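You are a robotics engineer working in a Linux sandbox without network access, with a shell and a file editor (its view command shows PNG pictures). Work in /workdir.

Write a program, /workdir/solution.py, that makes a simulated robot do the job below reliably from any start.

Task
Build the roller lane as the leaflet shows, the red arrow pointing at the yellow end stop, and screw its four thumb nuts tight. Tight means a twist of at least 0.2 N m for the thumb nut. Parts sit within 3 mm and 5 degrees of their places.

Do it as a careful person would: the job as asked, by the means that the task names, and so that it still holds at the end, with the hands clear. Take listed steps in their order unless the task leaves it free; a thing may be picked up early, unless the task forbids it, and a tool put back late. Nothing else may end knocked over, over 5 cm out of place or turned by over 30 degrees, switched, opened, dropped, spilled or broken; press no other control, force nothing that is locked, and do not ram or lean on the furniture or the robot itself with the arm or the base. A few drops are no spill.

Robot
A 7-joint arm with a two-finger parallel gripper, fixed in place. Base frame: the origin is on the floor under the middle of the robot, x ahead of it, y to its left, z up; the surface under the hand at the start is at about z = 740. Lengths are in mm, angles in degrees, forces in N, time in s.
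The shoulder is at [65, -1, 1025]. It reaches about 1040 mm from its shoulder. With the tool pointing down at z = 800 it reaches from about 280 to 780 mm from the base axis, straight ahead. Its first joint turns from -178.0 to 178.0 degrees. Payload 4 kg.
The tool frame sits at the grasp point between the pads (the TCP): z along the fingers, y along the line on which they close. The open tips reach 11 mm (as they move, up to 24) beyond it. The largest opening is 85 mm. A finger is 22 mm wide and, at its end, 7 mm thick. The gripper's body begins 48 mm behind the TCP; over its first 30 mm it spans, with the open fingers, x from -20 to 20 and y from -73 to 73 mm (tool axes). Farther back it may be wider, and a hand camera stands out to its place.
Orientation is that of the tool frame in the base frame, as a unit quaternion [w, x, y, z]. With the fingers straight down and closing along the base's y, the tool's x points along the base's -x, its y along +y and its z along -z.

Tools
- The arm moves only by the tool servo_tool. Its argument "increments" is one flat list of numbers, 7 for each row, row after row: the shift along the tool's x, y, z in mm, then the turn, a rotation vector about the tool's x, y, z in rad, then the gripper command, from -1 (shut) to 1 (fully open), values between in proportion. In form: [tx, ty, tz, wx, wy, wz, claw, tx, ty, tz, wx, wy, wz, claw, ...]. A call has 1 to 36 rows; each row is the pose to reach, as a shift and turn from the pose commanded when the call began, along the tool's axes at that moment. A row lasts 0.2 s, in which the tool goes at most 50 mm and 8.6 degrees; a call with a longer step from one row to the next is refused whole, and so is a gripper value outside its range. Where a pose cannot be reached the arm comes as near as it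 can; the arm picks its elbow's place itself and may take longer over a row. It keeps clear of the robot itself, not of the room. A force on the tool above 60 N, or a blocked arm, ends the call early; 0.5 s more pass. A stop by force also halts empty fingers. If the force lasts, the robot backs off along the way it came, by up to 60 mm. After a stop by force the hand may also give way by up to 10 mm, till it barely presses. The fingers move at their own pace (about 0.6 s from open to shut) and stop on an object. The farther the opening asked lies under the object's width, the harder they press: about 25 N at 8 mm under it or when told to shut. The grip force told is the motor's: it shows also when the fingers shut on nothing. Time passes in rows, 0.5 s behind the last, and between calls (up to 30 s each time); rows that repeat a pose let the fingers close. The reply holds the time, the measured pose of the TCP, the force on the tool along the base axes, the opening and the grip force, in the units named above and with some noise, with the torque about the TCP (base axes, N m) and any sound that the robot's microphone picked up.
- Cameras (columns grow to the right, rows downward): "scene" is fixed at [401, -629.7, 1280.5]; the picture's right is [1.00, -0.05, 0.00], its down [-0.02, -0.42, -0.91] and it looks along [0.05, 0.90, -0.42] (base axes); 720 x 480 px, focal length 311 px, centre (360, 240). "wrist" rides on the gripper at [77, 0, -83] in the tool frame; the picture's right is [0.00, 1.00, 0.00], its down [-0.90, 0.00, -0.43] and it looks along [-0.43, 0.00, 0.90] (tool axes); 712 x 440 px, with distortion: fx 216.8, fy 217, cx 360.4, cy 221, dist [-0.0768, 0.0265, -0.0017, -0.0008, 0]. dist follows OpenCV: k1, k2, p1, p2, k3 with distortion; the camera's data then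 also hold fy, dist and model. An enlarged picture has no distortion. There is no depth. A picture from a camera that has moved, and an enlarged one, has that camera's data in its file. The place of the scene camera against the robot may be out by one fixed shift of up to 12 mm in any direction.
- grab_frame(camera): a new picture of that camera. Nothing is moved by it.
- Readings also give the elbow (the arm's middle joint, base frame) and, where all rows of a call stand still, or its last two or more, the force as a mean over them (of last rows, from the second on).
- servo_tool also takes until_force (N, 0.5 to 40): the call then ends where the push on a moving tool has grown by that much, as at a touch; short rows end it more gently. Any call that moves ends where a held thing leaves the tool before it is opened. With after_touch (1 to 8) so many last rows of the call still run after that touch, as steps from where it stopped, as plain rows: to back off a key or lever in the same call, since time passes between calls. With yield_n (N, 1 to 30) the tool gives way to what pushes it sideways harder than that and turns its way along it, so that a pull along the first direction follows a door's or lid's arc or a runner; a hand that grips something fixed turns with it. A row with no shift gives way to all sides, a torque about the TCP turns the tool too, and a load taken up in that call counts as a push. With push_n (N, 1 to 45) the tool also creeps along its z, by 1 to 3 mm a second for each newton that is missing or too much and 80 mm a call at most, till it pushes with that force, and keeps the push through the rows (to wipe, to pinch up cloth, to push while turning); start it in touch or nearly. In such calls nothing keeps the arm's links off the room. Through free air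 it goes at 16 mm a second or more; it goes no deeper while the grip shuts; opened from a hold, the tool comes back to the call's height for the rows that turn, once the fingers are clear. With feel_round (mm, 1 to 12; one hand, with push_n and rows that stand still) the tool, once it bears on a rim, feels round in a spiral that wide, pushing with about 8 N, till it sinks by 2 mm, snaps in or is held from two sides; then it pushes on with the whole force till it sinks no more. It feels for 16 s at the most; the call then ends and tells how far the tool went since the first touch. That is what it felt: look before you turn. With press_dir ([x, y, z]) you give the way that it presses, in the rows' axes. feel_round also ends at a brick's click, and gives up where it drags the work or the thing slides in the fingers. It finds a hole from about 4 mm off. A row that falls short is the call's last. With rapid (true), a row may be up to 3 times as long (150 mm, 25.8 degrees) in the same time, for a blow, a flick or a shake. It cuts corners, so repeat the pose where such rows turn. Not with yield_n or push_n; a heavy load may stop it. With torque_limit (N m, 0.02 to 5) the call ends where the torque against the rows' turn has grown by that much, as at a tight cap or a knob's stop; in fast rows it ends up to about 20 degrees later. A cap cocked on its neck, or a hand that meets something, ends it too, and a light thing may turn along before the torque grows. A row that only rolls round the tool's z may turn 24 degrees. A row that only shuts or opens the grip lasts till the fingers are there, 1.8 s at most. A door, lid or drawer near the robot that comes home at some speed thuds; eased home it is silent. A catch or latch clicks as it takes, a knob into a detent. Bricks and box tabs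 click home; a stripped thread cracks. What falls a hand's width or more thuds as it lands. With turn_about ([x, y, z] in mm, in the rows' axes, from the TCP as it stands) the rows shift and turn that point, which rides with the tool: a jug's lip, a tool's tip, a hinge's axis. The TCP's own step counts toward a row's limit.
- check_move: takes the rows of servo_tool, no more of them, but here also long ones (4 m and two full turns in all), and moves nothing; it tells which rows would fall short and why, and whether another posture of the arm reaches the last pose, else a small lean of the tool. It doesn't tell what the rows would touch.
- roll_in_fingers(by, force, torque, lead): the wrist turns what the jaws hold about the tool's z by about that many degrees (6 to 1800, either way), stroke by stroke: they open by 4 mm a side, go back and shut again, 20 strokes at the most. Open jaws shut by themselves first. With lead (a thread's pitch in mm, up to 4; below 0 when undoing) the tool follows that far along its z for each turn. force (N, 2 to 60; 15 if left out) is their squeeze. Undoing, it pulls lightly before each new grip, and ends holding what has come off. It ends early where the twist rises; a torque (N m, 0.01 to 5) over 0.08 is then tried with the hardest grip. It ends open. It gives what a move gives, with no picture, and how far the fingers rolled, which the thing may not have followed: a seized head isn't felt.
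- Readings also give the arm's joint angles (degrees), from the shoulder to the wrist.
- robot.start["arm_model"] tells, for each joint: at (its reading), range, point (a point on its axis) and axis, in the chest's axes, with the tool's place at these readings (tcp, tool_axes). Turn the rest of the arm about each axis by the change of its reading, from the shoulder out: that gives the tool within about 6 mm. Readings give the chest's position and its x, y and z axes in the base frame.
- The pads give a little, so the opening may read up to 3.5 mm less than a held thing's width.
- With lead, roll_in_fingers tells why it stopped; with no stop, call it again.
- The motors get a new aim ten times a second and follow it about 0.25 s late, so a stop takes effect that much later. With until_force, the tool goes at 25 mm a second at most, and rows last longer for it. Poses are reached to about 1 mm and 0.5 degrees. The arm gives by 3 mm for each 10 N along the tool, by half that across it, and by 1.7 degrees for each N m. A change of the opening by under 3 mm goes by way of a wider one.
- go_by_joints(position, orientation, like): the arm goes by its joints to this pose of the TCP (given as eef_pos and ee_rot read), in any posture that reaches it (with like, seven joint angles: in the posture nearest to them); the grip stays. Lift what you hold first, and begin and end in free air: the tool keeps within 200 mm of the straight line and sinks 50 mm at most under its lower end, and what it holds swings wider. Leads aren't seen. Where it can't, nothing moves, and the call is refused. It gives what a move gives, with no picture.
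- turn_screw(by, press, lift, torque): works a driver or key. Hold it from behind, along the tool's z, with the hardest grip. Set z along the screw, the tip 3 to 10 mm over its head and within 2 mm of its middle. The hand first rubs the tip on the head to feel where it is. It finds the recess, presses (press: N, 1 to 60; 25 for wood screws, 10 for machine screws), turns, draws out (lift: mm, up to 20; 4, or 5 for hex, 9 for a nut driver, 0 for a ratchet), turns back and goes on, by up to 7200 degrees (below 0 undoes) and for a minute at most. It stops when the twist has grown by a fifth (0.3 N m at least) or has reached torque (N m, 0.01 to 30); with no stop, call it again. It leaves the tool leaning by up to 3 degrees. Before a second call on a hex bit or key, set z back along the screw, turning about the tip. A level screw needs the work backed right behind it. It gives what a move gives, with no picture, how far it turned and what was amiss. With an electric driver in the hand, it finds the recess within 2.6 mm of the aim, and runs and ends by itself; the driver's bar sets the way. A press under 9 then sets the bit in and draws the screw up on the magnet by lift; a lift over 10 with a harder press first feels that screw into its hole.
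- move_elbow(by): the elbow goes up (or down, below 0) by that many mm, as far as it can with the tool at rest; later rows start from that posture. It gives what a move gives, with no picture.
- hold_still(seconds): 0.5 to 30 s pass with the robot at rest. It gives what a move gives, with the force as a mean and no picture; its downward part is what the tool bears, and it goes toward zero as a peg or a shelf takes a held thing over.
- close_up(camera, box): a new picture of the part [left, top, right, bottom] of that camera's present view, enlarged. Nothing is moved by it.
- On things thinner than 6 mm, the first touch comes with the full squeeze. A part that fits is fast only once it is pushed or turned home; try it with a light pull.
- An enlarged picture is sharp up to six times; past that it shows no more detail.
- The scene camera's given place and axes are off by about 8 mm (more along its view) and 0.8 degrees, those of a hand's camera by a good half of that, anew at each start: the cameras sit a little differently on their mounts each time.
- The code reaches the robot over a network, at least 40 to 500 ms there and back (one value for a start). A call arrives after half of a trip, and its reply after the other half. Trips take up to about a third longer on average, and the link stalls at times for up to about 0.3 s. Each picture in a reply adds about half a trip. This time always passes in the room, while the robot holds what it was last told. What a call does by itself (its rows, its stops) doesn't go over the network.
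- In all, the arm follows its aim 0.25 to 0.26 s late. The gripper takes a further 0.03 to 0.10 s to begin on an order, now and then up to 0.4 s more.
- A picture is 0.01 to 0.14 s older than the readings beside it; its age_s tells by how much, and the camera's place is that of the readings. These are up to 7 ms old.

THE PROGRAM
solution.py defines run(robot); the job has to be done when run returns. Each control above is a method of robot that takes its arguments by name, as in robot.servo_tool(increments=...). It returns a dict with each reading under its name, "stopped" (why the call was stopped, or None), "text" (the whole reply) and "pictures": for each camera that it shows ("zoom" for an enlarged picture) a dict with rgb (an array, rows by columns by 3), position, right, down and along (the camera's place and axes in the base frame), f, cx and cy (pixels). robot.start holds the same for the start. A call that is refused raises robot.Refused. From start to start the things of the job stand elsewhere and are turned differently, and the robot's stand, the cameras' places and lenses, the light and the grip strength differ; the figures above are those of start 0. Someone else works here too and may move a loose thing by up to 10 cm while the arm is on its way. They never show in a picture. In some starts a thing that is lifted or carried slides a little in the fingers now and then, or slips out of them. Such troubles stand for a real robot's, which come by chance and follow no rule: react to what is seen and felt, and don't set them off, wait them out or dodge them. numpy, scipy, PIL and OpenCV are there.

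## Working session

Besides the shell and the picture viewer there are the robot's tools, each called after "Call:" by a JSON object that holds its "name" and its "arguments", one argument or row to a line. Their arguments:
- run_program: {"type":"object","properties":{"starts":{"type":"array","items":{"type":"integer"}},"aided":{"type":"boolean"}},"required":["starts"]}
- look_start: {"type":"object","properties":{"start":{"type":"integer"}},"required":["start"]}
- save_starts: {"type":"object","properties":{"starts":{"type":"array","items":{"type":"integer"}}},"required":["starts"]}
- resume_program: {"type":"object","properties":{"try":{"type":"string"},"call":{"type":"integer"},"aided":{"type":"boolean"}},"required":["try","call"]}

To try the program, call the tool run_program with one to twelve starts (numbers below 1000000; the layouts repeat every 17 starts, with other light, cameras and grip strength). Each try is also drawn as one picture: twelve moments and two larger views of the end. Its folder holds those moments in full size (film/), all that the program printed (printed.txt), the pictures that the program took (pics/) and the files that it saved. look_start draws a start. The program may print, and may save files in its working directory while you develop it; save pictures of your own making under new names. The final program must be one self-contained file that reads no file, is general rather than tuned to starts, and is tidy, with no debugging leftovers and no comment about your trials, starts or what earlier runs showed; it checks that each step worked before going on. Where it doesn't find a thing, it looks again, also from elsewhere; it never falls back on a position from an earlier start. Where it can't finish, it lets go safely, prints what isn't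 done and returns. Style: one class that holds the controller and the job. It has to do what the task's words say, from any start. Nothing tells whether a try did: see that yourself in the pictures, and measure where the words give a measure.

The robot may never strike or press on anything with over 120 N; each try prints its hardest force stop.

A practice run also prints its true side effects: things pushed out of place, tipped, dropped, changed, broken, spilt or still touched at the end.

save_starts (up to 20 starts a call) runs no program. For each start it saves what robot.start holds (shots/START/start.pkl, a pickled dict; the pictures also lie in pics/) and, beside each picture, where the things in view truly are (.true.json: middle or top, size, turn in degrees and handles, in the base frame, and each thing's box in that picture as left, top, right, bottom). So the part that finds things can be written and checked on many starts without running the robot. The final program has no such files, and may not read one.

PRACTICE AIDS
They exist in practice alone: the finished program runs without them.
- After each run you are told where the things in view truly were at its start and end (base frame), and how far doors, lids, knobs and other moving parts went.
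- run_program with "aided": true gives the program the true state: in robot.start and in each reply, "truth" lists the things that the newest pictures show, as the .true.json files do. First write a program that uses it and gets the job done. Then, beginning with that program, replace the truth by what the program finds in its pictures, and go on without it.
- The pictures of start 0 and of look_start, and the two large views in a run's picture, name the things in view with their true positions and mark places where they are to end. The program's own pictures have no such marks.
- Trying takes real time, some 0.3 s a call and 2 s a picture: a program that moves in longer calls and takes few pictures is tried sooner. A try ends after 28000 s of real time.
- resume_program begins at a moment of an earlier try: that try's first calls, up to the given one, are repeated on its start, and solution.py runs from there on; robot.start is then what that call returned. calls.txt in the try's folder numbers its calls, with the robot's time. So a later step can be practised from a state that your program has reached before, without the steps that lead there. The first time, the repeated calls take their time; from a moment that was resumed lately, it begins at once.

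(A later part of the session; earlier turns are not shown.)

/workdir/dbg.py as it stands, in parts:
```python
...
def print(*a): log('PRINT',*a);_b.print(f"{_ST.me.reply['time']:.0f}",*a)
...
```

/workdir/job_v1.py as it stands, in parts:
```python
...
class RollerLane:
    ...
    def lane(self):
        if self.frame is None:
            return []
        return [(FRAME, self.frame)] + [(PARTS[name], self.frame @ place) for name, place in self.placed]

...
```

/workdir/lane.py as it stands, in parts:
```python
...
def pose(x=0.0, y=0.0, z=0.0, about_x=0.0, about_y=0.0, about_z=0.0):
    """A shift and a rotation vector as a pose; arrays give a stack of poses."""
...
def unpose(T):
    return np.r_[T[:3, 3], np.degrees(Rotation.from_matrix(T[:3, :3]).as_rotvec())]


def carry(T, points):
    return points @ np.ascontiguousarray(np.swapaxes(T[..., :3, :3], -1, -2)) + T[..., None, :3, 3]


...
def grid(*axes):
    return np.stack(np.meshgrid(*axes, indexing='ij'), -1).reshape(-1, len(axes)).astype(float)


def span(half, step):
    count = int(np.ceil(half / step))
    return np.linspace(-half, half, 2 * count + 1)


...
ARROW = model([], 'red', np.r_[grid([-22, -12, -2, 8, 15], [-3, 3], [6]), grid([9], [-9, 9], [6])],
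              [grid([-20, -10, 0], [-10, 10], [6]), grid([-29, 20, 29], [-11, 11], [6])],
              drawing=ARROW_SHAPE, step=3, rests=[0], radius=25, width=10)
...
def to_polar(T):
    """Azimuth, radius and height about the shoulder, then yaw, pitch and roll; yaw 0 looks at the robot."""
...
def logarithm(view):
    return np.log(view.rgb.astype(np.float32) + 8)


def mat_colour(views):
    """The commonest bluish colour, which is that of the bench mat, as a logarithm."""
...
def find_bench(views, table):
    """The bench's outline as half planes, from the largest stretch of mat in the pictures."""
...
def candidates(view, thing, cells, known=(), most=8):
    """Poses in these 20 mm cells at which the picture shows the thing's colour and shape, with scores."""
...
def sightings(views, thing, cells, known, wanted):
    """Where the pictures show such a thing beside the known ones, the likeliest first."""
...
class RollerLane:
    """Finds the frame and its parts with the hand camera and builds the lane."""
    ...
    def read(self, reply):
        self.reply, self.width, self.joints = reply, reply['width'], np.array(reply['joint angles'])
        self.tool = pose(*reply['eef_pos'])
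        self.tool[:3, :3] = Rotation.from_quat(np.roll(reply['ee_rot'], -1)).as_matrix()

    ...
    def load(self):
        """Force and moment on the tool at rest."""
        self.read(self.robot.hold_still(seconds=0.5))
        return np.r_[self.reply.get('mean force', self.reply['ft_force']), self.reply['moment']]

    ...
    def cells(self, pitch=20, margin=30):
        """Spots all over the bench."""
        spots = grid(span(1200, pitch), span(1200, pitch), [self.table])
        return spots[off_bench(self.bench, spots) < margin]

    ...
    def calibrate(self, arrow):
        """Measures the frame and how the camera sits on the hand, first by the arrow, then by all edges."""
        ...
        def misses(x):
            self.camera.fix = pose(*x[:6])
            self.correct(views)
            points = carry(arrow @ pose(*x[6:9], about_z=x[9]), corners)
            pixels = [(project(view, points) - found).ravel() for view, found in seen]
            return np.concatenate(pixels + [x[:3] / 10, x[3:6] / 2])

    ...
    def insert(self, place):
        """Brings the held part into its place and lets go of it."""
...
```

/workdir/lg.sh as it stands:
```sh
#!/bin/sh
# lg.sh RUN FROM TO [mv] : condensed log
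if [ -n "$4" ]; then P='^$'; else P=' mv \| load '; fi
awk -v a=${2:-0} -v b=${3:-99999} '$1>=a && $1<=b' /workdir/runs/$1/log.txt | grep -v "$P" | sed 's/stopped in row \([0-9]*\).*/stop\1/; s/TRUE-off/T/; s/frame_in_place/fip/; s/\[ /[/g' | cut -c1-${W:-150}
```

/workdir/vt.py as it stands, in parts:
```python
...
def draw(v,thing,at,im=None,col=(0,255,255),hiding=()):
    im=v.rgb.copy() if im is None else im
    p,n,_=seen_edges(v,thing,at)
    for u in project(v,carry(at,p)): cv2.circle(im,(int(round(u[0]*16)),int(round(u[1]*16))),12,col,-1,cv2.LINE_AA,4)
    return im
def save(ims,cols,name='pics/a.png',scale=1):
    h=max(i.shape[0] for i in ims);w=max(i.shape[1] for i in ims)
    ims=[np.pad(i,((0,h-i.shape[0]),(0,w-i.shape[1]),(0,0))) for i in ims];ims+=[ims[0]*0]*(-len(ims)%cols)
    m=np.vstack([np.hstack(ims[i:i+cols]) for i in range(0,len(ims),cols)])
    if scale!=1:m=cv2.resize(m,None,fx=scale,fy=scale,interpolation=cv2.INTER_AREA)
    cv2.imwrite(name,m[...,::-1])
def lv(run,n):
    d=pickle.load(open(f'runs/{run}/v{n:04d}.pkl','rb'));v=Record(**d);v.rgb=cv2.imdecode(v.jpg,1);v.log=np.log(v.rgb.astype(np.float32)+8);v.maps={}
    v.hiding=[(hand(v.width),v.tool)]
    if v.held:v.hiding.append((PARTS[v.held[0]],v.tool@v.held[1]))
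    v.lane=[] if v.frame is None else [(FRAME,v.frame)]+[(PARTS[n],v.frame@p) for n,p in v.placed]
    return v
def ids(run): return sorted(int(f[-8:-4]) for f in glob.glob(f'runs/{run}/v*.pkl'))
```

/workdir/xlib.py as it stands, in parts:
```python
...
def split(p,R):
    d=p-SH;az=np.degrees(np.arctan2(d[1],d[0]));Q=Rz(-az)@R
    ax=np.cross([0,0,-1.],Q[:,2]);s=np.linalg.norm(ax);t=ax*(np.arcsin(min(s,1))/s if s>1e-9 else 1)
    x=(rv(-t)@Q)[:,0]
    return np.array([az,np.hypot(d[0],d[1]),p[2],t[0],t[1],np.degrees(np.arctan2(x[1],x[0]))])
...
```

```bash
cd /workdir && sed -n 381,725p job.py
```

```text
        """A cost that grows as the points come near those things, and with each one inside them."""
        gaps = gap_to(things, points, 8.0)
        return (8 - gaps.min()) ** 2 / 2 + (gaps < 0).sum()

    def plan_grasp(self, thing, at, turn=None):
        """The easiest way to take the part that keeps the hand clear of all else and has not failed before."""
        turns = range(0, 360, 15 if thing.form == 'sleeve' else 180)
        rolls = {'sleeve': (0,), 'strip': (0, -8, 8)}.get(thing.form, (0, -8, 8, -16, 16, -24, 24))
        wide = thing.width + (26 if thing.form == 'plate' else 12)
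        fingers = {opening: skin(hand(opening), 5) for opening in (wide, wide - 5)}
        others = [(other, where) for other, where in self.things()
                  if other is not thing or not covers(thing, at, where[None, :3, 3])[0]]
        options = []
        for angles in product(turns, (0, -10, 10, -20, 20, -30, 30), rolls):
            tool = at @ self.grasp(thing, *angles)[0]
            cost = strain(tool) + strain(pose(z=110) @ tool) + abs(angles[1]) / 2 + abs(angles[2])
            cost += sum(30 * np.exp(-norm(unpose(inv(failed) @ tool) / 20) ** 2) for failed in self.failed_grasps)
            if turn is not None:
                cost += 10 * (abs(to_polar(tool)[3] - turn) > 10)
            back = -tool[:3, 2] if angles[2] else np.array([0, 0, 1])
            options += [Record(cost=cost + wide - opening, tool=tool, angles=angles, opening=opening, back=back)
                        for opening in fingers]
        best = None
        for option in sorted(options, key=lambda o: o.cost):
            if best and option.cost >= best.cost:
                break
            option.points = carry(option.tool, fingers[option.opening])
            option.cost += self.crowding(others, option.points) + max(self.table - option.points[:, 2].min(), 0) ** 2
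            option.cost += 12 * hidden(pose(z=45) @ option.tool @ self.camera.mount, thing, at, self.fixtures())
            best = option if not best or option.cost < best.cost else best
        return best

    def find_exactly(self, name, at, earlier=()):
        """The exact pose of the loose part that should lie about there, and the picture of it."""
        thing = PARTS[name]
        view = self.look_at(thing, at, 10 if earlier else 25)
        view.hiding += self.fixtures()
        found = locate([*earlier, view], thing, at, self.table, *((8, 4, 2) if earlier else (40, 9, 7)))
        contrast = fit_edges([view], thing, found.at, [1, 1, 0, 0, 0, 0])[1]
        judged = not earlier or hidden(view.pose, thing, at, self.fixtures()) < 0.3
        if judged and (contrast < 0.48 or found.colour < 0.2 or overlaps(thing, found.at, self.fixtures())):
            self.ruled_out.append((name, at[:2, 3]))
            raise Trouble(f'the {name} is not where it was seen')
        return found.at, view

    def pick(self, name):
        """Takes one part of this kind from the bench, looking at it twice on the way.

        The easiest comes first, unless the growing lane would be in the way of another.
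        """
        thing = PARTS[name]
        self.straighten_arm()
        plans = [self.plan_grasp(thing, at) for at in self.loose[name]]
        grown = [(assembly(self.placed + [(name, place) for place in dict(STEPS)[name]]), self.frame)]
        choice = int(np.argmin([plan.cost + norm(plan.tool[:2, 3]) / 50 - 2 * self.crowding(grown, plan.points)
                                for plan in plans]))
        at, plan = self.loose[name].pop(choice), plans[choice]
        self.last_seen, self.opening = at[:2, 3], 70.0
        for _ in range(3):
            self.travel(pose(z=150 if thing.form == 'strip' else 110) @ plan.tool)
            at, far = self.find_exactly(name, at)
            looked, plan = plan, self.plan_grasp(thing, at, to_polar(self.aim)[3])
            if norm(unpose(inv(looked.tool) @ plan.tool)[3:]) < 12:
                break
        self.opening = plan.opening
        self.line(pose(*plan.back * 45) @ plan.tool)
        at, _ = self.find_exactly(name, at, [far])
        self.take(name, at, plan, at)

    def take(self, name, at, plan, origin):
        """Closes the fingers on the part at that pose and lifts it."""
        thing = PARTS[name]
        approach, hold = self.grasp(thing, *plan.angles)
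        tool = at @ approach
        self.settle(pose(*plan.back * 28) @ tool, 1.0)
        if self.line(tool, 5, until_force=6) or self.tool[2, 3] < tool[2, 3] + 2:
            self.grip(0)
        if self.opening or abs(self.width - thing.width) > 2.5:
            self.failed_grasps.append(tool)
            self.grip(plan.opening)
            self.line(pose(*plan.back * 45) @ tool)
            raise Trouble(f'the fingers did not get the {name}')
        off = (inv(tool) @ self.tool)[:3, 3]
        self.held = Record(name=name, thing=thing, origin=origin, pitch=plan.angles[1],
                           at=pose(-off[0], 0, -off[2]) @ inv(hold))
        self.line(pose(*plan.back * 45) @ self.aim, 12)

    def check_hold(self):
        if self.held and abs(self.width - self.held.thing.width) > 3.5:
            name, self.last_seen = self.held.name, (self.held.origin[:2, 3] + self.tool[:2, 3]) / 2
            self.held, self.ruled_out = None, []
            raise Trouble(f'the {name} slipped out of the fingers')

    def measure_hold(self):
        """Looks how the upright part lies between the fingers and allows for it if it has slid."""
        held, long = self.held, bool(self.held.thing.radius)
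        at, pads = self.tool @ held.at, self.tool @ pose(z=reach(self.width) - 6, about_y=-held.pitch)
        view = self.look_at(held.thing, at, 12)
        view.hiding = view.hiding[:1]
        offsets = grid(span(7, 1), [0], span(7, 1), [0], span(4 * long, 1), [0])
        fits = []
        for guess in [at] + search_edges([view], held.thing, at, offsets, pads, 0.7):
            found, contrast, _ = fit_edges([view], held.thing, guess, [1, 0.3, 2, 0, long, 0.1 * long], pads)
            slide = unpose(inv(pads) @ found @ inv(at) @ pads) * (1, 0, 1, 0, 1, 0)
            fits.append((contrast - norm(slide * (0.025, 0, 0.012, 0, 0.02, 0)), slide))
        score, slide = max(fits, key=lambda fit: fit[0])
        if score > 0.4:
            slide *= abs(slide) > (2, 0, 2.5, 0, 2.5, 0)
            held.at = inv(self.tool) @ pads @ pose(*slide) @ inv(pads) @ at

    def let_go(self):
        self.grip(self.held.thing.width + 8)
        self.held = None

    def put_back(self):
        """Sets the held part down where it came from."""
        held = self.held
        down = held.origin @ inv(held.at)
        self.travel(pose(z=30) @ down)
        self.line(pose(z=-3) @ down, 3, until_force=4)
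        self.let_go()
        self.rise()
        self.loose[held.name].append(held.origin)

    # -------------------------------------------------------------- fitting

    def plan_place(self, place):
        """The place, turned the way that suits the hand best."""
        thing, fingers = self.held.thing, skin(hand(self.held.thing.width + 8), 5)

        def cost(turned):
            tool = self.frame @ turned @ inv(self.held.at)
            return strain(tool) + strain(pose(z=80) @ tool) + self.crowding(self.things(), carry(tool, fingers))

        return min((place @ pose(about_z=turn) for turn in range(0, 360, 30 if thing.form == 'sleeve' else 180)),
                   key=cost)

    def over(self, place, height):
        """The tool's pose that has the held part so far above its place."""
        return self.frame @ place @ pose(z=height) @ inv(self.held.at)

    def jiggle(self, place, height, size):
        """Circles the held part about the place, so that it slides off an edge that it rests on."""
        k = np.arange(1, 31) / 30
        swell = size * np.minimum(2 * np.sin(np.pi * k), 1)
        turn = swell * np.sin(4 * np.pi * k) * 0.35 * bool(self.held.thing.radius)
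        circles = pose(swell * np.cos(6 * np.pi * k), swell * np.sin(6 * np.pi * k), about_z=turn)
        self.send([self.over(place @ T, height) for T in circles], trim=False)

    def lower(self, place, end, seat):
        """Lowers the part to that height or onto its seat, jiggling it under a light push where it catches.

        A part that could only catch far above its seat may end a little high, having slid in the fingers.
        """
        strip, goal = self.held.thing.form == 'strip', end - 2.5 * seat
        allowed = 3 if seat else 1.5
        for size in (1.3, 1.9, 2.6, 3.4, None):
            self.line(self.over(place, goal), 3, trim=False, until_force=6 if strip else 12)
            load = self.load() - self.held.load
            now = unpose(inv(self.frame @ place) @ self.tool @ self.held.at)
            caught = strip and not seat and (abs(load[3:] @ self.tool[:3, 1]) > 0.15 or load[2] > 3)
            if now[2] < end + allowed and not caught:
                return
            if size:
                self.jiggle(place, max(goal, now[2] - 2.5), size)
            if seat and place[2, 3] < THREAD_END - 20:
                allowed = 6.5
        raise Trouble(f'the {self.held.name} does not go in')

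    def insert(self, place):
        """Brings the held part into its place and lets go of it."""
        thing = self.held.thing
        place = self.plan_place(place)
        tip, thread, ledge = np.array([STUD_TIP, THREAD_START, THREAD_END]) - place[2, 3]
        clear = {'plate': 35, 'roller': 22}.get(thing.form, tip)
        self.travel(self.over(place, clear + 30))
        if not self.frame_in_place(self.look()):
            self.measure_frame()
            self.travel(self.over(place, clear + 30))
        self.line(self.over(place, clear + 12))
        self.measure_hold()
        self.settle(self.over(place, clear + 4))
        self.held.load = self.load()
        for height in (tip - 6, ledge - 4) if thing.form == 'strip' else ():
            self.lower(place, height, seat=False)
        self.lower(place, thread if self.held.name == 'thumb nut' else 0, seat=True)
        self.let_go()

    def inspect(self, name, place):
        """Backs away from the part just let go and tells where it is, looking from other sides when in doubt."""
        thing, at = PARTS[name], self.frame @ place
        self.line(pose(z=25) @ self.aim, 10)
        self.opening = 70.0
        self.line(pose(z=40) @ self.aim, 15)
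        self.line(pose(z=50) @ self.aim)
        long, yaw, views = bool(thing.radius), to_polar(self.aim)[3], []
        offsets = grid(span(6 * long, 1.5), [0], np.arange(0, 16, 1.5), [0], span(5 * long, 1.25), [0])
        for turn in (0, 50, 100):
            if turn:
                self.roll(yaw - np.copysign(turn, yaw))
            views.append(self.look_at(thing, at, 15))
            views[-1].hiding += self.fixtures()
            guesses = [at] + (search_edges(views, thing, at, offsets, most=2) if turn else [])
            fits = [fit_edges(views, thing, guess, [2, 2, 2, 0, long, long]) for guess in guesses]
            found, contrast, _ = max(fits, key=lambda fit: fit[1])
            if contrast > 0.55 and self.sits(name, place, found):
                break
        if contrast < 0.45:
            raise Trouble(f'the {name} is not seen in its place')
        return found

    def sits(self, name, place, at):
        """Whether a part at that pose is home. Only the plates have room to be off along themselves."""
        off = unpose(inv(self.frame @ place) @ at)
        return off[2] < 5 and abs(off[4]) < 3.5 and (PARTS[name].form != 'plate' or abs(off[0]) < 2.2)

    def set_in(self, place):
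        """Puts the held part into its place, and takes it out again to do better where it isn't home."""
        name, origin = self.held.name, self.held.origin
        for retakes in (2, 1, 0):
            self.insert(place)
            at = self.inspect(name, place)
            if self.sits(name, place, at):
                return
            if retakes:
                plan = self.plan_grasp(PARTS[name], at, to_polar(self.aim)[3])
                self.opening = plan.opening
                self.travel(pose(*plan.back * 45) @ plan.tool)
                self.take(name, at, plan, origin)
        print(f'the {name} may not be quite home')

    def roll(self, yaw, step=22.0, sink=0.0, **guards):
        """Turns the tool about itself to that yaw and tells how far it went clockwise."""
        before = to_polar(self.aim)[3]
        shares = np.linspace(0, 1, int(abs(yaw - before) / step) + 2)[1:]
        self.send(self.aim @ pose(z=sink * shares, about_z=(before - yaw) * shares), **guards)
        return before - to_polar(self.tool)[3]

    def screw_on(self, place):
        """Sets the held nut on its stud, runs it down with long turns of the wrist and tells whether it got tight."""
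        nut = PARTS['thumb nut']
        centre = to_polar(self.frame @ place @ pose(z=4.5 + reach(nut.width)))[:3]
        needed, turned = 0.7 * 360 * (THREAD_START - place[2, 3]) / THREAD_PITCH, 0.0

        def wind(way, torque):
            self.roll(110 * way)
            self.settle(from_polar(*centre, 110 * way, 0, 0))
            self.grip(nut.width - 5)
            if self.width < nut.width - 4:
                self.grip(nut.width + 10)
                raise Trouble('the thumb nut is not on its stud')
            angle = self.roll(-110 * way, 8, way * THREAD_PITCH * 220 / 360, torque_limit=torque)
            self.grip(nut.width + 10)
            return angle

        self.insert(place)
        self.grip(nut.width + 12)
        self.line(from_polar(*centre, to_polar(self.aim)[3], 0, 0), 10)
        for _ in range(20):
            stroke_angle = wind(1, 0.12)
            turned += stroke_angle
            if stroke_angle < 200:
                if turned > needed:
                    break
                turned += wind(-1, 0.4)
        tight = turned > needed and self.tighten(centre, NUT_TORQUE, 360)
        if tight:
            self.tighten(centre, NUT_TORQUE + 0.1, 45)
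        self.line(pose(z=45) @ self.aim, 10)
        return tight

    def tighten(self, centre, torque, most):
        """Turns the nut by so many degrees at most and tells whether the twist rose to that torque."""
        width = PARTS['thumb nut'].width
        for _ in range(5):
            self.roll(60)
            self.settle(from_polar(*centre, 60, 0, 0))
            self.grip(width - 5)
            self.read(self.robot.roll_in_fingers(by=most, force=15, torque=torque, lead=THREAD_PITCH))
            self.aim, reply = self.tool, self.reply
            self.grip(width + 12)
            if 'torque asked' in (reply['stopped'] or ''):
                return True
            most -= abs(reply.get('fingers rolled', 0))
            if most < 10:
                break
        return False

    def recover(self):
        """Frees the hand after a step that failed and looks at the spot of the trouble."""
        for _ in range(3):
            try:
                self.rise()
                if self.held:
                    self.put_back()
                self.look_around(self.last_seen)
                return
            except self.troubles as trouble:
                print(trouble)

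    def fit(self, name, place):
        """Puts one part in its place, with more tries where a step fails, and tells whether it is there."""
        for _ in range(12):
            self.search(name)
            try:
                self.pick(name)
                if name == 'thumb nut':
                    return self.screw_on(place)
                self.set_in(place)
                return True
            except self.troubles as trouble:
                print(trouble)
                self.recover()
        return False

    def build(self):
        try:
            self.get_bearings()
            for name, places in STEPS:
                if name in ('keeper strip', 'spacer', 'thumb nut'):
                    self.measure_frame()
                for place in places:
                    if not self.fit(name, place):
                        raise Trouble(f'the {name} could not be fitted')
                    self.placed.append((name, place))
            print('The lane is built and its four nuts are tight.')
        except self.troubles as trouble:
            left = [name for name, places in STEPS for _ in places][len(self.placed):]
            print(f'Stopped: {trouble}. Not done: {", ".join(left)}.')
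        self.withdraw()

    def withdraw(self):
        """Takes the empty hand up and away from the work."""
        try:
            if self.held:
                self.put_back()
            self.grip(max(self.opening, self.width + 8))
            self.rise()
            self.travel(from_polar(to_polar(self.aim)[0], 400, 1000, 0, 0, 0))
        except self.troubles as trouble:
            print(trouble)


def run(robot):
    RollerLane(robot).build()
```

```bash
cd /workdir && cat dbg.py vt.py && cat /tmp/c.py
```

```text
# ---- development hooks
import resource as _rs, pickle as _pk, traceback as _tb, builtins as _b, time as _time
np.set_printoptions(precision=2,suppress=True,linewidth=250)
_LOG=open('log.txt','w');_ST=Record(n=0,me=None,truth=None,depth=0,rolled=[])
def log(*a): _b.print(f"{_ST.me.reply['time'] if _ST.me else 0:.0f}",' '.join(' '.join(str(x) for x in a).split()),file=_LOG,flush=True)
def print(*a): log('PRINT',*a);_b.print(f"{_ST.me.reply['time']:.0f}",*a)
def _u(T): return unpose(T).round(1)
def _tr(name,near):
    t=_ST.truth
    if not t:return None
    t=[x for x in (t['things'] if isinstance(t,dict) else t) if x['name']==name]
    if not t:return None
    x=min(t,key=lambda x:norm(np.array(x['centre'])-near));return x if norm(np.array(x['centre'])-near)<150 else None
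def _mid(thing,at):
    lo=np.min([m-h for m,h,_ in thing.solids],0);hi=np.max([m+h for m,h,_ in thing.solids],0);return carry(at,((lo+hi)/2)[None])[0]
def _err(name,at,axes=None):
    c=_mid(PARTS[name],at);x=_tr(name,c)
    if not x:return ''
    return f"TRUE-off {((at if axes is None else axes)[:3,:3].T@(x['centre']-c)).round(1)} tilt {x.get('tilt')}"
class _Rob:
    def __init__(s,r): s._r=r
    def __getattr__(s,k):
        f=getattr(s._r,k)
        if k in('start','Refused'):return f
        def g(**kw):
            o=f(**kw);_ST.n+=1
            if k=='roll_in_fingers':_ST.rolled.append((o.get('fingers rolled'),o.get('strokes')))
            if k=='close_up':_ST.truth=o.get('truth')
            elif o.get('stopped') or 'sound' in o['text'] or 'heard' in o['text']: log('   !',k,o.get('stopped') and o['stopped'][:70],[l for l in o['text'].split('\n') if 'sound' in l or 'heard' in l])
            return o
        return g
_fe=fit_edges
def fit_edges(views,thing,at,*a,**k):
    r=_fe(views,thing,at,*a,**k);_ST.last=(r[1],_u(inv(at)@r[0]));return r
_lo=locate
def locate(views,thing,at,*a):
    f=_lo(views,thing,at,*a)
    if len(a)==4:
        name=[n for n in PARTS if PARTS[n] is thing][0]
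        log('  locate',[v.id for v in views],f'{f.contrast:.2f} {f.colour:.2f}',_u(f.at)[[0,1,2,5]],'moved',_u(inv(at)@f.at)[[0,1,2,5]],_err(name,f.at))
    return f
_KNOWN={}
def _watch(me):
    t=_ST.truth
    if not t:return
    for x in (t['things'] if isinstance(t,dict) else t):
        L=_KNOWN.setdefault(x['name'],[]);c=np.array(x['centre'])
        if me.held and norm(c-me.tool[:3,3])<90 and x['name']==me.held.name:continue
        if not any(norm(c-y)<4 for y in L):
            L.append(c)
            if me.frame is not None and me.last_seen is not None:
                q=carry(inv(me.frame),c[None])[0]
                if abs(q[0])>190 or abs(q[1])>90 or x['name']=='lane frame':log('  NEWPOS',x['name'],c,x.get('yaw'),'tilt',x.get('tilt'))
class Dbg(RollerLane):
    def look(s,*a,**k):
        v=super().look(*a,**k);v.id=_ST.n;v.truth_=_ST.truth;_watch(s)
        d={k:x for k,x in vars(v).items() if k not in('log','maps','rgb','hiding')}
        d.update(jpg=cv2.imencode('.jpg',v.rgb,[1,97,cv2.IMWRITE_JPEG_SAMPLING_FACTOR,cv2.IMWRITE_JPEG_SAMPLING_FACTOR_444])[1],width=s.width,truth=_ST.truth,frame=s.frame,table=s.table,leaflet=s.leaflet,placed=list(s.placed),held=s.held and (s.held.name,s.held.at),fix=s.camera.fix,shift=s.camera.shift,t=s.reply['time'])
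        _pk.dump(d,open(f'v{v.id:04d}.pkl','wb'));return v
    def send(s,poses,*a,**k):
        r=None
        try: r=super().send(poses,*a,**k);return r
        finally: log('    mv',len(poses),poses[-1][:3,3].round(1),'miss',_u(inv(poses[-1])@s.tool),r,'F',s.reply['ft_force'],s.reply['moment'],'w',s.width,s.joints.round().astype(int))
    def check_hold(s):
        h=s.held
        try: super().check_hold()
        except Trouble:
            log('  LOST at',_u(s.tool@h.at)[:3],'from',_u(h.origin)[:3],'call',_ST.n);raise
    def look_around(s,spot,*a):
        log('  look_around',np.round(spot),a);super().look_around(spot,*a)
    def jiggle(s,p,h,size):
        log('  jiggle',f'{h:.1f}',size);super().jiggle(p,h,size)
    def load(s):
        r=super().load();log('    load',r.round(2));return r
    def swing(s,g):
        j=s.joints;super().swing(g);log('swing',j.round(),s.joints.round())
    def calibrate(s,a):
        r=super().calibrate(a);x=_tr('lane frame',a[:3,3]);log('calibrate',r,_ST.last[0],_u(s.camera.fix),s.camera.shift,s.frame is not None and _u(s.frame),x and (x['centre'],x['yaw']));return r
    def find_parts(s,v,*a):
        t=_time.process_time();super().find_parts(v,*a);log('parts',v[0].id,f'{_time.process_time()-t:.0f}s',_rs.getrusage(0).ru_maxrss//1024,{n[:3]:[a[:2,3].round().astype(int).tolist() for a in s.loose[n]] for n in PARTS if s.loose[n]})
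    def frame_in_place(s,v):
        r=super().frame_in_place(v);log('  frame_in_place',v.id,r,f'{_ST.last[0]:.2f}',_ST.last[1][[0,1,5]]);return r
    def measure_frame(s):
        f=s.frame;super().measure_frame();x=_tr('lane frame',f[:3,3]);log('measure_frame',_ST.n,f'{_ST.last[0]:.2f}',_u(inv(f)@s.frame)[[0,1,5]],_u(s.frame)[[0,1,5]],x and (x['centre'],x['yaw']))
    def measure_hold(s,*a):
        h=s.held.at;super().measure_hold(*a);d=_u(inv(h)@s.held.at)
        log('  hold',_ST.n,f'{_ST.last[0]:.2f}',('APPLIED',d) if abs(d).max()>.1 else '',_err(s.held.name,s.tool@h),'w',s.width)
    def plan_grasp(s,thing,at,turn=None):
        p=super().plan_grasp(thing,at,turn)
        if turn is not None:log('  plan',p.angles,p.opening,f'{p.cost:.0f}')
        return p
    def pick(s,n):
        log('PICK',n,'call',_ST.n);super().pick(n)
    def lower(s,place,*a,**k):
        t=s.reply['time'];super().lower(place,*a,**k);log('  lowered',np.round(a[:1],1),_u(inv(s.frame@place)@s.tool@s.held.at),f"{s.reply['time']-t:.0f}s")
    def roll(s,*a,**k):
        r=super().roll(*a,**k)
        if k:_ST.turns.append(round(r))
        return r
    def screw_on(s,p):
        _ST.turns=[];r=super().screw_on(p);log('  screwed',r,_ST.turns);return r
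    def tighten(s,c,t,m):
        r=super().tighten(c,t,m);log('  tighten',t,r,_ST.rolled);_ST.rolled=[];return r
    def inspect(s,n,p):
        n0=_ST.n
        try: r=super().inspect(n,p)
        finally: log('  seen',_ST.n,_ST.n-n0,f'{_ST.last[0]:.2f}',_err(n,s.frame@p))
        if not s.sits(n,p,r) or PARTS[n].form=='plate':log('   off',_u(inv(s.frame@p)@r))
        return r
    def withdraw(s):
        super().withdraw();log('END',_ST.n,_rs.getrusage(0).ru_maxrss//1024,f'cpu {_time.process_time():.0f}')

def run(robot):
    me=_ST.me=Dbg(_Rob(robot))
    try: me.build()
    except Exception: log(_tb.format_exc());raise
from vis import *
import pickle,time,sys,glob
np.set_printoptions(precision=2,suppress=True,linewidth=200)
S=[17,20,22,23,25,28,31,33]
def toolpose(p,q):
    T=np.eye(4);T[:3,3]=p;T[:3,:3]=Rotation.from_quat(np.roll(q,-1)).as_matrix();return T
def mk(v,corr=np.eye(4),bias=np.zeros(3),mat=None):
    T=np.eye(4);T[:3,:3]=Rotation.from_matrix(np.c_[v['right'],v['down'],v['along']]).as_matrix();T[:3,3]=v['position']-bias
    rgb=v['rgb'];tool=toolpose(v['tcp'],v['rot']) if 'tcp' in v else None
    return Record(rgb=rgb,log=np.log(rgb.astype(np.float32)+8),raw=T,pose=T@corr,f=float(v['f']),centre=np.float32([v['cx'],v['cy']]),size=np.array(rgb.shape[1::-1]),maps={},mat=mat,tool=tool,hiding=[(hand(v['width']),tool)] if tool is not None else [],truth=v.get('truth'),width=v.get('width'))
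def ld(run,n,**k): return mk(pickle.load(open(f'{run}/{n}.pkl','rb')),**k)
def th(v,name):
    t=v.truth;t=t['things'] if isinstance(t,dict) else t
    return [x for x in t if x['name']==name]
def draw(v,thing,at,im=None,col=(0,255,255),hiding=()):
    im=v.rgb.copy() if im is None else im
    p,n,_=seen_edges(v,thing,at)
    for u in project(v,carry(at,p)): cv2.circle(im,(int(round(u[0]*16)),int(round(u[1]*16))),12,col,-1,cv2.LINE_AA,4)
    return im
def save(ims,cols,name='pics/a.png',scale=1):
    h=max(i.shape[0] for i in ims);w=max(i.shape[1] for i in ims)
    ims=[np.pad(i,((0,h-i.shape[0]),(0,w-i.shape[1]),(0,0))) for i in ims];ims+=[ims[0]*0]*(-len(ims)%cols)
    m=np.vstack([np.hstack(ims[i:i+cols]) for i in range(0,len(ims),cols)])
    if scale!=1:m=cv2.resize(m,None,fx=scale,fy=scale,interpolation=cv2.INTER_AREA)
    cv2.imwrite(name,m[...,::-1])
def lv(run,n):
    d=pickle.load(open(f'runs/{run}/v{n:04d}.pkl','rb'));v=Record(**d);v.rgb=cv2.imdecode(v.jpg,1);v.log=np.log(v.rgb.astype(np.float32)+8);v.maps={}
    v.hiding=[(hand(v.width),v.tool)]
    if v.held:v.hiding.append((PARTS[v.held[0]],v.tool@v.held[1]))
    v.lane=[] if v.frame is None else [(FRAME,v.frame)]+[(PARTS[n],v.frame@p) for n,p in v.placed]
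    return v
def ids(run): return sorted(int(f[-8:-4]) for f in glob.glob(f'runs/{run}/v*.pkl'))
import sys,re,glob;sys.path.insert(0,'/workdir')
import lane
src=open('/workdir/lane.py').read().replace("        if misses(x).std() > 1:\n","        self.dbg=(misses(x),x.copy(),views)\n        if misses(x).std() > 100:\n")
g={};exec(src,g);globals().update(g)
import vt,pickle
from multiprocessing import Pool
class R:
    start=pickle.load(open('/workdir/shots/6/start.pkl','rb'));Refused=KeyError
def one(r):
    m=re.search(r'calibrate.*\(\[(.*?), (.*?), .*?\], (.*?)\)',open(f'runs/{r}/log.txt').read())
    if not m:return r
    I=vt.ids(r);k=[i for i in range(1,len(I)-1) if I[i]-I[i-1]>=2 and I[i+1]-I[i]>=2][0]
    views=[vt.lv(r,n) for n in I[k:k+6]]
    me=RollerLane(R);me.frame_views=lambda *a:views;ok=me.calibrate(pose(float(m[1]),float(m[2]),740,about_z=float(m[3])))
    if not hasattr(me,'dbg'):return r+' nodbg'
    e,x,_=me.dbg;E=e[:-6].reshape(-1,7,2)
    fr=fit_edges(views,FRAME,me.frame,[2,2,2,0,0,1])[1] if ok else 0
    return f"{r} {ok} std {e.std():.2f} f {views[0].f:.0f} per view {norm(E.mean(1),axis=1).round(1)} x {x[:6].round(1)} -> {unpose(me.camera.fix).round(1)} z {me.table:.1f} c {fr:.2f}"
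with Pool(2) as p:
    for l in p.map(one,[r[5:] for r in sorted(glob.glob('runs/01[27]_*'))]):print(' '.join(l.split()))
```

```bash
cd /workdir && W=170 ./lg.sh 017_start125 | head -40; W=170 ./lg.sh 017_start119 | head; ls runs/017_start119 | head -40; ls shots | wc -l; df -h /workdir | tail -1
```

```text
10 swing [14. 27. 42. 74. -18. 85. -154.] [-10. -7. 1. 119. 0. 37. -0.]
64 calibrate False 0.7877919122697 [0. 0. 0. 0. 0. 0.] [-0.62 -0.23 0.95] False ([477.0, 367.0, 787.0], -44.0)
122 calibrate False 0.4053863062593113 [0. 0. 0. 0. 0. 0.] [-0.73 -0.08 0.67] False None
179 calibrate False 0.42478987572445054 [0. 0. 0. 0. 0. 0.] [-0.62 -0.07 0.92] False None
231 calibrate False 0.7828546769224534 [0. 0. 0. 0. 0. 0.] [-0.59 -0.06 0.97] False ([477.0, 367.0, 787.0], -44.0)
231 PRINT Stopped: the frame was not found. Not done: end stop, entry plate, brake roller, brake roller, steel roller, steel roller, steel roller, steel roller, keeper st
237 END 165 188 cpu 24
10 swing [-45. 32. -75. 85. 30. 86. 150.] [-0. -7. 0. 119. -1. 37. 1.]
27 PRINT Stopped: the hand was stopped on its way. Not done: end stop, entry plate, brake roller, brake roller, steel roller, steel roller, steel roller, steel roller, ke
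34 END 19 119 cpu 1
calls.txt
film
film.png
log.txt
pics
printed.txt
solution.py
v0004.pkl
v0005.pkl
v0006.pkl
v0008.pkl
v0009.pkl
v0010.pkl
v0012.pkl
v0013.pkl
v0014.pkl
17
/dev/vda        252G  3.5G   78G   5% /
```

```bash
cd /workdir && cat > /tmp/m.py <<'E'
import sys;sys.path.insert(0,'/workdir')
from vt import *
import os
for r in [r[5:] for r in sorted(glob.glob('runs/01[027]_*'))]:
    I=ids(r)[:3]; views=[lv(r,n) for n in I]
    logs=np.vstack([cv2.blur(logarithm(view),(5,5)).reshape(-1,3)[::23].copy() for view in views])
    a,b=logs[:,0]-logs[:,1],logs[:,2]-logs[:,1]
    likely=(logs[:,1]>3.6)&(logs[:,1]<5.2)
    c,ae,be=np.histogram2d(a[likely],b[likely],40,[[-0.8,0.4],[-0.4,0.8]])
    c/=len(a)
    s=cv2.blur(c,(3,3))*9;g=cv2.GaussianBlur(c,(0,0),1)
    pk=np.argwhere((g==cv2.dilate(g,np.ones((3,3))))&(s>0.01))
    out=[]
    for i,j in pk:
        near=likely&(abs(a-ae[i]-.015)<.05)&(abs(b-be[j]-.015)<.05)
        out.append(f"({ae[i]+.015:.2f},{be[j]+.015:.2f} L{np.median(logs[near,1]):.1f} {s[i,j]:.2f})")
    m=lv(r,ids(r)[-1]).mat
    print(r,np.round([m[0]-m[1],m[2]-m[1],m[1]],2),*out)
E
python /tmp/m.py
```

```text
010_start1 [-0.06  0.05  4.46] (-0.06,0.07 L4.6 0.10) (0.09,-0.08 L4.5 0.13) (0.21,-0.33 L4.4 0.35)
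010_start2 [-0.14  0.1   4.79] (-0.12,0.10 L4.9 0.30) (0.03,-0.05 L4.9 0.13) (0.12,-0.27 L4.7 0.15)
010_start3 [-0.08  0.08  4.68] (-0.09,0.10 L4.7 0.26) (0.06,-0.05 L4.9 0.13) (0.18,-0.29 L4.6 0.16)
012_start102 [-0.18  0.13  4.61] (-0.18,0.13 L4.6 0.26) (-0.00,-0.05 L4.9 0.14) (0.09,-0.23 L4.4 0.11)
012_start105 [-0.14  0.08  5.  ] (-0.12,0.07 L5.0 0.39) (0.03,-0.11 L4.0 0.07) (0.12,-0.29 L4.7 0.05)
012_start106 [-0.1   0.06  4.81] (-0.09,0.07 L4.7 0.37) (0.06,-0.08 L4.7 0.08) (0.15,-0.29 L4.4 0.04)
012_start107 [-0.07  0.08  4.61] (-0.06,0.10 L4.6 0.33) (0.06,-0.05 L4.9 0.13) (0.21,-0.33 L4.5 0.09)
012_start108 [-0.1   0.09  4.41] (-0.09,0.10 L4.4 0.26) (0.06,-0.08 L4.7 0.17) (0.18,-0.29 L4.3 0.11)
012_start109 [-0.16  0.16  4.55] (-0.15,0.16 L4.5 0.30) (-0.00,0.01 L4.8 0.15) (0.12,-0.23 L4.4 0.10)
012_start111 [-0.12  0.07  4.58] (-0.12,0.07 L4.6 0.40) (0.03,-0.08 L4.9 0.10) (0.15,-0.29 L4.5 0.07)
012_start112 [-0.13  0.09  4.78] (-0.12,0.10 L4.8 0.36) (0.03,-0.08 L4.8 0.08) (0.12,-0.27 L4.6 0.04)
012_start113 [-0.1   0.06  4.59] (-0.09,0.07 L4.6 0.35) (0.06,-0.08 L4.9 0.10) (0.18,-0.39 L4.4 0.09)
012_start114 [-0.15  0.08  4.64] (-0.12,0.07 L4.7 0.33) (-0.00,-0.05 L4.8 0.12) (0.12,-0.29 L4.5 0.08)
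012_start116 [-0.08  0.08  4.76] (-0.06,0.07 L4.7 0.42) (0.06,-0.05 L4.8 0.09) (0.18,-0.27 L4.5 0.05)
012_start118 [-0.05  0.04  4.58] (-0.03,0.04 L4.7 0.31) (0.09,-0.11 L4.8 0.14) (0.24,-0.39 L4.4 0.10)
017_start119 [-0.54  0.51  3.72] (-0.00,-0.02 L4.7 0.27) (0.15,-0.17 L4.8 0.18) (0.24,-0.39 L4.6 0.09)
017_start120 [-0.09  0.06  4.64] (-0.09,0.07 L4.6 0.36) (0.06,-0.08 L4.9 0.13) (0.18,-0.29 L4.5 0.04)
017_start121 [-0.1   0.1   4.61] (-0.09,0.10 L4.6 0.42) (0.06,-0.02 L4.9 0.10) (0.15,-0.23 L4.4 0.09)
017_start123 [-0.12  0.11  4.64] (-0.12,0.13 L4.6 0.36) (0.03,-0.02 L4.9 0.09) (0.15,-0.27 L4.5 0.04)
017_start125 [-0.03  0.04  4.52] (-0.00,0.04 L4.5 0.25) (0.15,-0.14 L4.7 0.16) (0.27,-0.39 L4.3 0.11)
017_start127 [-0.11  0.05  4.62] (-0.09,0.04 L4.7 0.35) (0.03,-0.08 L4.8 0.12) (0.15,-0.33 L4.5 0.08)
017_start129 [-0.06  0.01  4.69] (-0.03,0.01 L4.7 0.36) (0.12,-0.17 L4.8 0.08) (0.21,-0.39 L4.6 0.05)
017_start131 [-0.11  0.11  4.61] (-0.09,0.10 L4.6 0.35) (0.03,-0.02 L4.8 0.12) (0.18,-0.29 L4.4 0.09)
017_start132 [-0.09  0.03  4.46] (-0.06,0.01 L4.4 0.30) (0.06,-0.11 L4.8 0.13) (0.21,-0.39 L4.3 0.04)
017_start133 [-0.1   0.07  4.69] (-0.09,0.07 L4.7 0.41) (0.06,-0.08 L4.8 0.09) (0.15,-0.29 L4.5 0.05)
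017_start134 [-0.11  0.12  4.68] (-0.12,0.13 L4.6 0.38) (0.06,-0.05 L4.8 0.07) (0.18,-0.27 L4.6 0.04)
017_start135 [-0.09  0.08  4.44] (-0.06,0.07 L4.5 0.30) (0.06,-0.05 L4.6 0.14) (0.18,-0.29 L4.3 0.09)
```

```bash
cd /workdir && cat > /tmp/c2.py <<'E'
import sys,re,glob;sys.path.insert(0,'/workdir')
src=open('/workdir/lane.py').read().replace("        if misses(x).std() > 1:\n","        self.dbg=(misses(x),x.copy(),views,seen)\n        if misses(x).std() > 1:\n")
g={};exec(src,g);globals().update(g)
import vt,pickle
class R:
    start=pickle.load(open('/workdir/shots/6/start.pkl','rb'));Refused=KeyError
r='017_start125'
I=vt.ids(r);print(I)
k=[i for i in range(1,len(I)-1) if I[i]-I[i-1]>=2 and I[i+1]-I[i]>=2][0]
sv=[vt.lv(r,n) for n in I[:k]]
me=RollerLane(R)
me.mat=mat_colour(sv)
for v in sv:v.mat=me.mat;v.maps={};v.hiding=[(g['hand'](v.width),v.tool)]
me.bench=find_bench(sv[:-6][::3],740)
S=sightings(sv,ARROW,me.cells(),[],3)
for s in S:print(unpose(s.at).round(1),s.score,s.contrast,s.colour)
views=[vt.lv(r,n) for n in I[k:k+6]]
me.frame_views=lambda *a:views
print(me.calibrate(S[0].at),hasattr(me,'dbg') and (me.dbg[0].std(),me.dbg[1].round(1),len(me.dbg[3])))
ims=[]
for v in views:
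    c=candidates(v,ARROW,carry(S[0].at,grid(span(20,20),span(20,20),[0])),most=2)
    print([(round(s,2),unpose(a).round(1)[[0,1,5]]) for s,a in c])
    ims.append(vt.draw(v,ARROW,c[0][1]) if c else v.rgb)
vt.save(ims,3,scale=0.6)
E
python /tmp/c2.py
```

```text
[4, 5, 6, 8, 9, 10, 12, 13, 14, 16, 17, 18, 20, 21, 22, 25, 28, 31, 34, 37, 40, 42, 43, 44, 46, 47, 48, 50, 51, 52, 54, 55, 56, 58, 59, 60, 62, 63, 64, 67, 70, 73, 76, 79, 82, 84, 85, 86, 88, 89, 90, 92, 93, 94, 96, 97, 98, 100, 101, 102, 104, 105, 106, 109, 112, 115, 118, 121, 124, 126, 127, 128, 130, 131, 132, 134, 135, 136, 138, 139, 140, 142, 143, 144, 147, 150, 153, 156, 159, 162]
[470.8 362.6 740.    0.    0.  -44.7] 0.8922097827922546 0.5005865510236466 0.610821545124054
[696.7 120.7 740.    0.    0.  -43.8] 0.7176374958664372 0.45397286953629995 0.18179841339588165
[807.1 242.6 740.    0.    0.  -42.2] 0.7120819545470913 0.43860689393512803 0.06348012387752533
[658.5 172.8 740.    0.    0.  -46.4] 0.7113323467621411 0.4895879260102117 -0.0951019749045372
[649.2 155.4 740.    0.    0.  -49.7] 0.6156636185236792 0.35088464051862767 0.1165815219283104
[724.4 233.2 740.    0.    0.  129.4] 0.5805454772703469 0.4279807221882165 0.18376505374908447
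[694.2 225.9 740.    0.    0.  131. ] 0.5705670544129764 0.46514383938135256 -0.13795429468154907
[693.1 261.4 740.    0.    0.    3.9] 0.5683025259698784 0.3496009405876553 0.13593043386936188
[297.6 362.4 740.    0.    0.  -31.6] 0.4988110201029183 0.271785560023606 0.09683644026517868
[298.6 380.7 740.    0.    0.  -84.9] 0.4928802591498107 0.28225705369665327 0.23748807609081268
[748.2 536.3 740.    0.    0.  -36. ] 0.4772170027913191 0.35635723790243645 0.07748769968748093
[504.6 108.6 740.    0.    0.  -75.6] 0.4725552628398405 0.2758618081570135 0.1446230709552765
[478. 165. 740.   0.   0. 104.] 0.4676767297843477 0.24071790807042326 0.360821396112442
[426.5 235.3 740.    0.    0.  164.8] 0.4592497241676593 0.2643507522524143 0.152021586894989
[746.6 642.8 740.    0.    0.  162.7] 0.3931845734792667 0.2850689100998359 0.05410440266132355
True (np.float64(0.17016044455561252), array([-0.2,  4.4,  1.1,  0. ,  0.9, -0.6,  1. ,  7.9, -2.2,  0.3]), 6)
[(1.0, array([477.4, 367.4, -44.2]))]
[(1.0, array([477.2, 367.5, -43.4]))]
[(1.0, array([477.6, 367.2, -43.4]))]
[(1.0, array([477.9, 367.4, -43.7]))]
[(1.0, array([477.8, 367.6, -43.8]))]
[(1.0, array([478.1, 367.1, -43.4]))]
```

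```bash
cd /workdir && ls runs/017_start125/pics | head -8; ls runs/017_start125/pics | wc -l; grep -n "close_up" runs/017_start125/calls.txt | sed -n 14,24p | cut -c1-200; cat > /tmp/c3.py <<'E'
exec(open('/tmp/c2.py').read().split("S=sightings")[0])
import json,os
for v in sv:
    f=f'runs/{r}/pics/{v.id:03d}_zoom.png'
    if os.path.exists(f):
        im=cv2.imread(f)[...,::-1].copy();print(v.id,abs(im.astype(int)-v.rgb).mean().round(2),end='; ');v.rgb=im
me.mat=mat_colour(sv)
for v in sv:v.mat=me.mat;v.maps={}
S=sightings(sv,ARROW,me.cells(),[],1)
for s in S[:3]:print(unpose(s.at).round(1),s.score,s.contrast,s.colour)
E
python /tmp/c3.py
```

```text
000_scene.json
000_scene.png
000_wrist.json
000_wrist.png
005_zoom.json
005_zoom.png
006_zoom.json
006_zoom.png
184
21:21 30.0 s close_up
22:22 30.3 s close_up
25:25 43.5 s close_up
28:28 47.2 s close_up
31:31 52.3 s close_up
34:34 55.3 s close_up
37:37 60.2 s close_up
40:40 63.6 s close_up
42:42 68.0 s close_up
43:43 68.2 s close_up
44:44 68.5 s close_up
[4, 5, 6, 8, 9, 10, 12, 13, 14, 16, 17, 18, 20, 21, 22, 25, 28, 31, 34, 37, 40, 42, 43, 44, 46, 47, 48, 50, 51, 52, 54, 55, 56, 58, 59, 60, 62, 63, 64, 67, 70, 73, 76, 79, 82, 84, 85, 86, 88, 89, 90, 92, 93, 94, 96, 97, 98, 100, 101, 102, 104, 105, 106, 109, 112, 115, 118, 121, 124, 126, 127, 128, 130, 131, 132, 134, 135, 136, 138, 139, 140, 142, 143, 144, 147, 150, 153, 156, 159, 162]
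5 58.46; 6 60.03; 9 58.0; 12 48.51; 14 43.57; 16 48.86; 20 47.56; 21 44.86; [483.8 366.6 740.    0.    0.  -43.9] 0.7655375706905663 0.4068211677426635 0.3914426863193512
[799.5 230.6 740.    0.    0.  -49.6] 0.5915917996522251 0.33420328900406393 0.021524524316191673
[557.5 422.4 740.    0.    0.  -68. ] 0.5828304873655946 0.38756956782819935 -0.02777778171002865
```

```bash
cd /workdir && ls runs/017_start125/pics | grep png | head -24 | tr '\n' ' '; cat > /tmp/c3.py <<'E'
exec(open('/tmp/c2.py').read().split("S=sightings")[0])
import json,os
F=sorted(glob.glob(f'runs/{r}/pics/*_zoom.png'))
views=[vt.lv(r,n) for n in I[k:k+6]]
for v,f in zip(sv+views,F):
    im=cv2.imread(f)[...,::-1].copy();print(v.id,abs(im.astype(int)-v.rgb).mean().round(2),end='; ');v.rgb=im
me.mat=mat_colour(sv)
for v in sv+views:v.mat=me.mat;v.maps={}
S=sightings(sv,ARROW,me.cells(),[],1)
for s in S[:3]:print(unpose(s.at).round(1),s.score,s.contrast,s.colour)
me.frame_views=lambda *a:views
print(me.calibrate(S[0].at),hasattr(me,'dbg') and (me.dbg[0].std(),me.dbg[1].round(1),len(me.dbg[3])))
E
python /tmp/c3.py
```

```text
000_scene.png 000_wrist.png 005_zoom.png 006_zoom.png 007_zoom.png 009_zoom.png 011_zoom.png 012_zoom.png 014_zoom.png 015_zoom.png 016_zoom.png 019_zoom.png 020_zoom.png 021_zoom.png 024_zoom.png 025_zoom.png 026_zoom.png 030_zoom.png 033_zoom.png 037_zoom.png 040_zoom.png 044_zoom.png 047_zoom.png 050_zoom.png [4, 5, 6, 8, 9, 10, 12, 13, 14, 16, 17, 18, 20, 21, 22, 25, 28, 31, 34, 37, 40, 42, 43, 44, 46, 47, 48, 50, 51, 52, 54, 55, 56, 58, 59, 60, 62, 63, 64, 67, 70, 73, 76, 79, 82, 84, 85, 86, 88, 89, 90, 92, 93, 94, 96, 97, 98, 100, 101, 102, 104, 105, 106, 109, 112, 115, 118, 121, 124, 126, 127, 128, 130, 131, 132, 134, 135, 136, 138, 139, 140, 142, 143, 144, 147, 150, 153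, 156, 159, 162]
4 0.71; 5 0.71; 6 0.67; 8 0.71; 9 0.69; 10 0.69; 12 0.71; 13 0.69; 14 0.67; 16 0.7; 17 0.67; 18 0.69; 20 0.7; 21 0.69; 22 0.68; 25 0.7; 28 0.69; 31 0.69; 34 0.68; 37 0.69; 40 0.71; [470.7 362.7 740.    0.    0.  -44.9] 0.8894298384326498 0.4977759221929114 0.6110261082649231
[757.2 292.2 740.    0.    0.  141.1] 0.7134810091743731 0.4602590121144914 -0.03517133370041847
[658.5 172.8 740.    0.    0.  -46.3] 0.7077240119200373 0.48974207774514206 -0.09206267446279526
True (np.float64(0.1699894258156836), array([-0.1,  4.3,  1.1,  0. ,  0.9, -0.6,  1.1,  7.9, -2.2,  0.4]), 6)
```

```bash
cd /workdir && W=170 ./lg.sh 017_start125 28 66 mv | grep -v load; cat >> /tmp/c3.py <<'E'
print(me.mat, views[0].mat, vt.lv(r,25).mat)
for v in views: print(v.tool[:3,3].round(), to_polar(v.tool).round(), v.f, v.size)
me.camera.fix=np.eye(4)
E
python /tmp/c3.py | tail -7
```

```text
30 mv 31 [453. 242.9 980. ] miss [-0.2 -0.3 -0.4 0.1 -0.1 0.2] True F [-0.5, 0.0, -0.1] [0.01, -0.01, -0.02] w 85.3 [59 28 27 87 3 70 -100]
42 mv 28 [483.7 366.6 900. ] miss [0.3 -0. -0.3 -0.2 -0.2 -0.3] True F [0.5, 0.0, -0.6] [-0.03, -0.07, -0.01] w 85.3 [43 45 -17 73 33 72 63]
46 mv 7 [483.7 366.6 935. ] miss [-1. -0.4 0.6 -0.1 0.2 0.1] True F [-0.5, 0.0, 0.7] [-0.02, -0.02, -0.01] w 85.3 [10 48 -37 69 1 71 93]
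51 mv 14 [483.7 366.6 920. ] miss [-0.2 -0.5 -0.1 -0.3 0. 0. ] True F [0.0, 0.4, 0.1] [0.03, 0.03, 0.01] w 85.3 [40 40 -2 72 2 68 -1]
54 mv 3 [483.7 366.6 900. ] miss [-0.5 0.8 -0.4 0.2 -0.3 -0. ] True F [-0.4, 0.6, 0.6] [0.0, 0.0, 0.02] w 85.3 [39 29 -3 101 2 28 -2]
59 mv 13 [483.7 366.6 935. ] miss [-0.1 -0. 0.5 0. 0. 0. ] True F [0.3, 0.2, -0.7] [0.0, -0.02, 0.01] w 85.3 [74 46 40 71 -3 72 -92]
62 mv 6 [483.7 366.6 900. ] miss [0.2 0. 0.7 0. -0.1 -0.2] True F [-1.0, -1.0, 0.4] [0.0, -0.02, 0.01] w 85.3 [40 44 20 74 -35 73 -61]
64 calibrate False 0.7877919122697 [0. 0. 0. 0. 0. 0.] [-0.62 -0.23 0.95] False ([477.0, 367.0, 787.0], -44.0)
[4.47 4.5  4.54] [4.47 4.5  4.54] [4.48 4.51 4.55]
[484. 367. 900.] [ 41. 560. 900.  90. -20.   0.] 206.6 [712 443]
[484. 366. 934.] [ 41. 560. 934.  90.  25.  -0.] 231.2 [712 443]
[483. 367. 920.] [ 41. 560. 920.  -0.   0.   0.] 266.9 [712 443]
[484. 366. 900.] [ 41. 560. 900.   0.  22.  -0.] 285.3 [712 443]
[484. 367. 935.] [ 41. 560. 935. -90.  25.  -0.] 232.4 [712 443]
[484. 367. 899.] [ 41. 560. 899. -90. -20.  -0.] 206.6 [712 443]
```

```bash
cd /workdir && cat > /tmp/c4.py <<'E'
exec(open('/tmp/c2.py').read().split("S=sightings")[0])
F=sorted(glob.glob(f'runs/{r}/pics/*_zoom.png'))
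views=[vt.lv(r,n) for n in I[k:k+6]]
for v,f in zip(sv+views,F): v.rgb=cv2.imread(f)[...,::-1].copy()
me.mat=views[0].mat
for v in sv+views:v.mat=me.mat;v.maps={}
me.bench=find_bench(sv[:-6][::3],740)
S=sightings(sv,ARROW,me.cells(),[],1)
for s in S[:3]:print(unpose(s.at).round(1),s.score,s.contrast,s.colour)
me.frame_views=lambda *a:views
for g_ in (S[0].at,pose(483.7,366.6,740,about_z=-43.9),pose(483.7,366.6,740,about_z=136)):
    me.camera.fix=np.eye(4);me.frame=None
    print(me.calibrate(g_),hasattr(me,'dbg') and (me.dbg[0].std(),me.dbg[1].round(1),len(me.dbg[3])))
E
python /tmp/c4.py | tail -n +2
```

```text
[470.7 362.7 740.    0.    0.  -44.9] 0.8894647519783534 0.49780630280537974 0.6110563278198242
[757.2 292.1 740.    0.    0.  141.2] 0.7137209210533297 0.460726457460562 -0.03636468946933746
[658.5 172.8 740.    0.    0.  -46.3] 0.7075966315787459 0.48974207774514206 -0.0917297974228859
True (np.float64(0.1701863916430506), array([-0.1,  4.3,  1.1,  0. ,  0.9, -0.6,  1.1,  7.9, -2.2,  0.5]), 6)
False (np.float64(7.910150204439122), array([  2.3, -44.2, -19.8,  -6.4,   0.4,  -1. ,  -7.2,  -4.5, -54.3,  -0.5]), 6)
False (np.float64(14.94150892692146), array([   32.2,   -60.6,  -671.4,     5.4,    -0.7,    -1.2,    56.9,    38.4, -1060. ,    98.1]), 6)
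```

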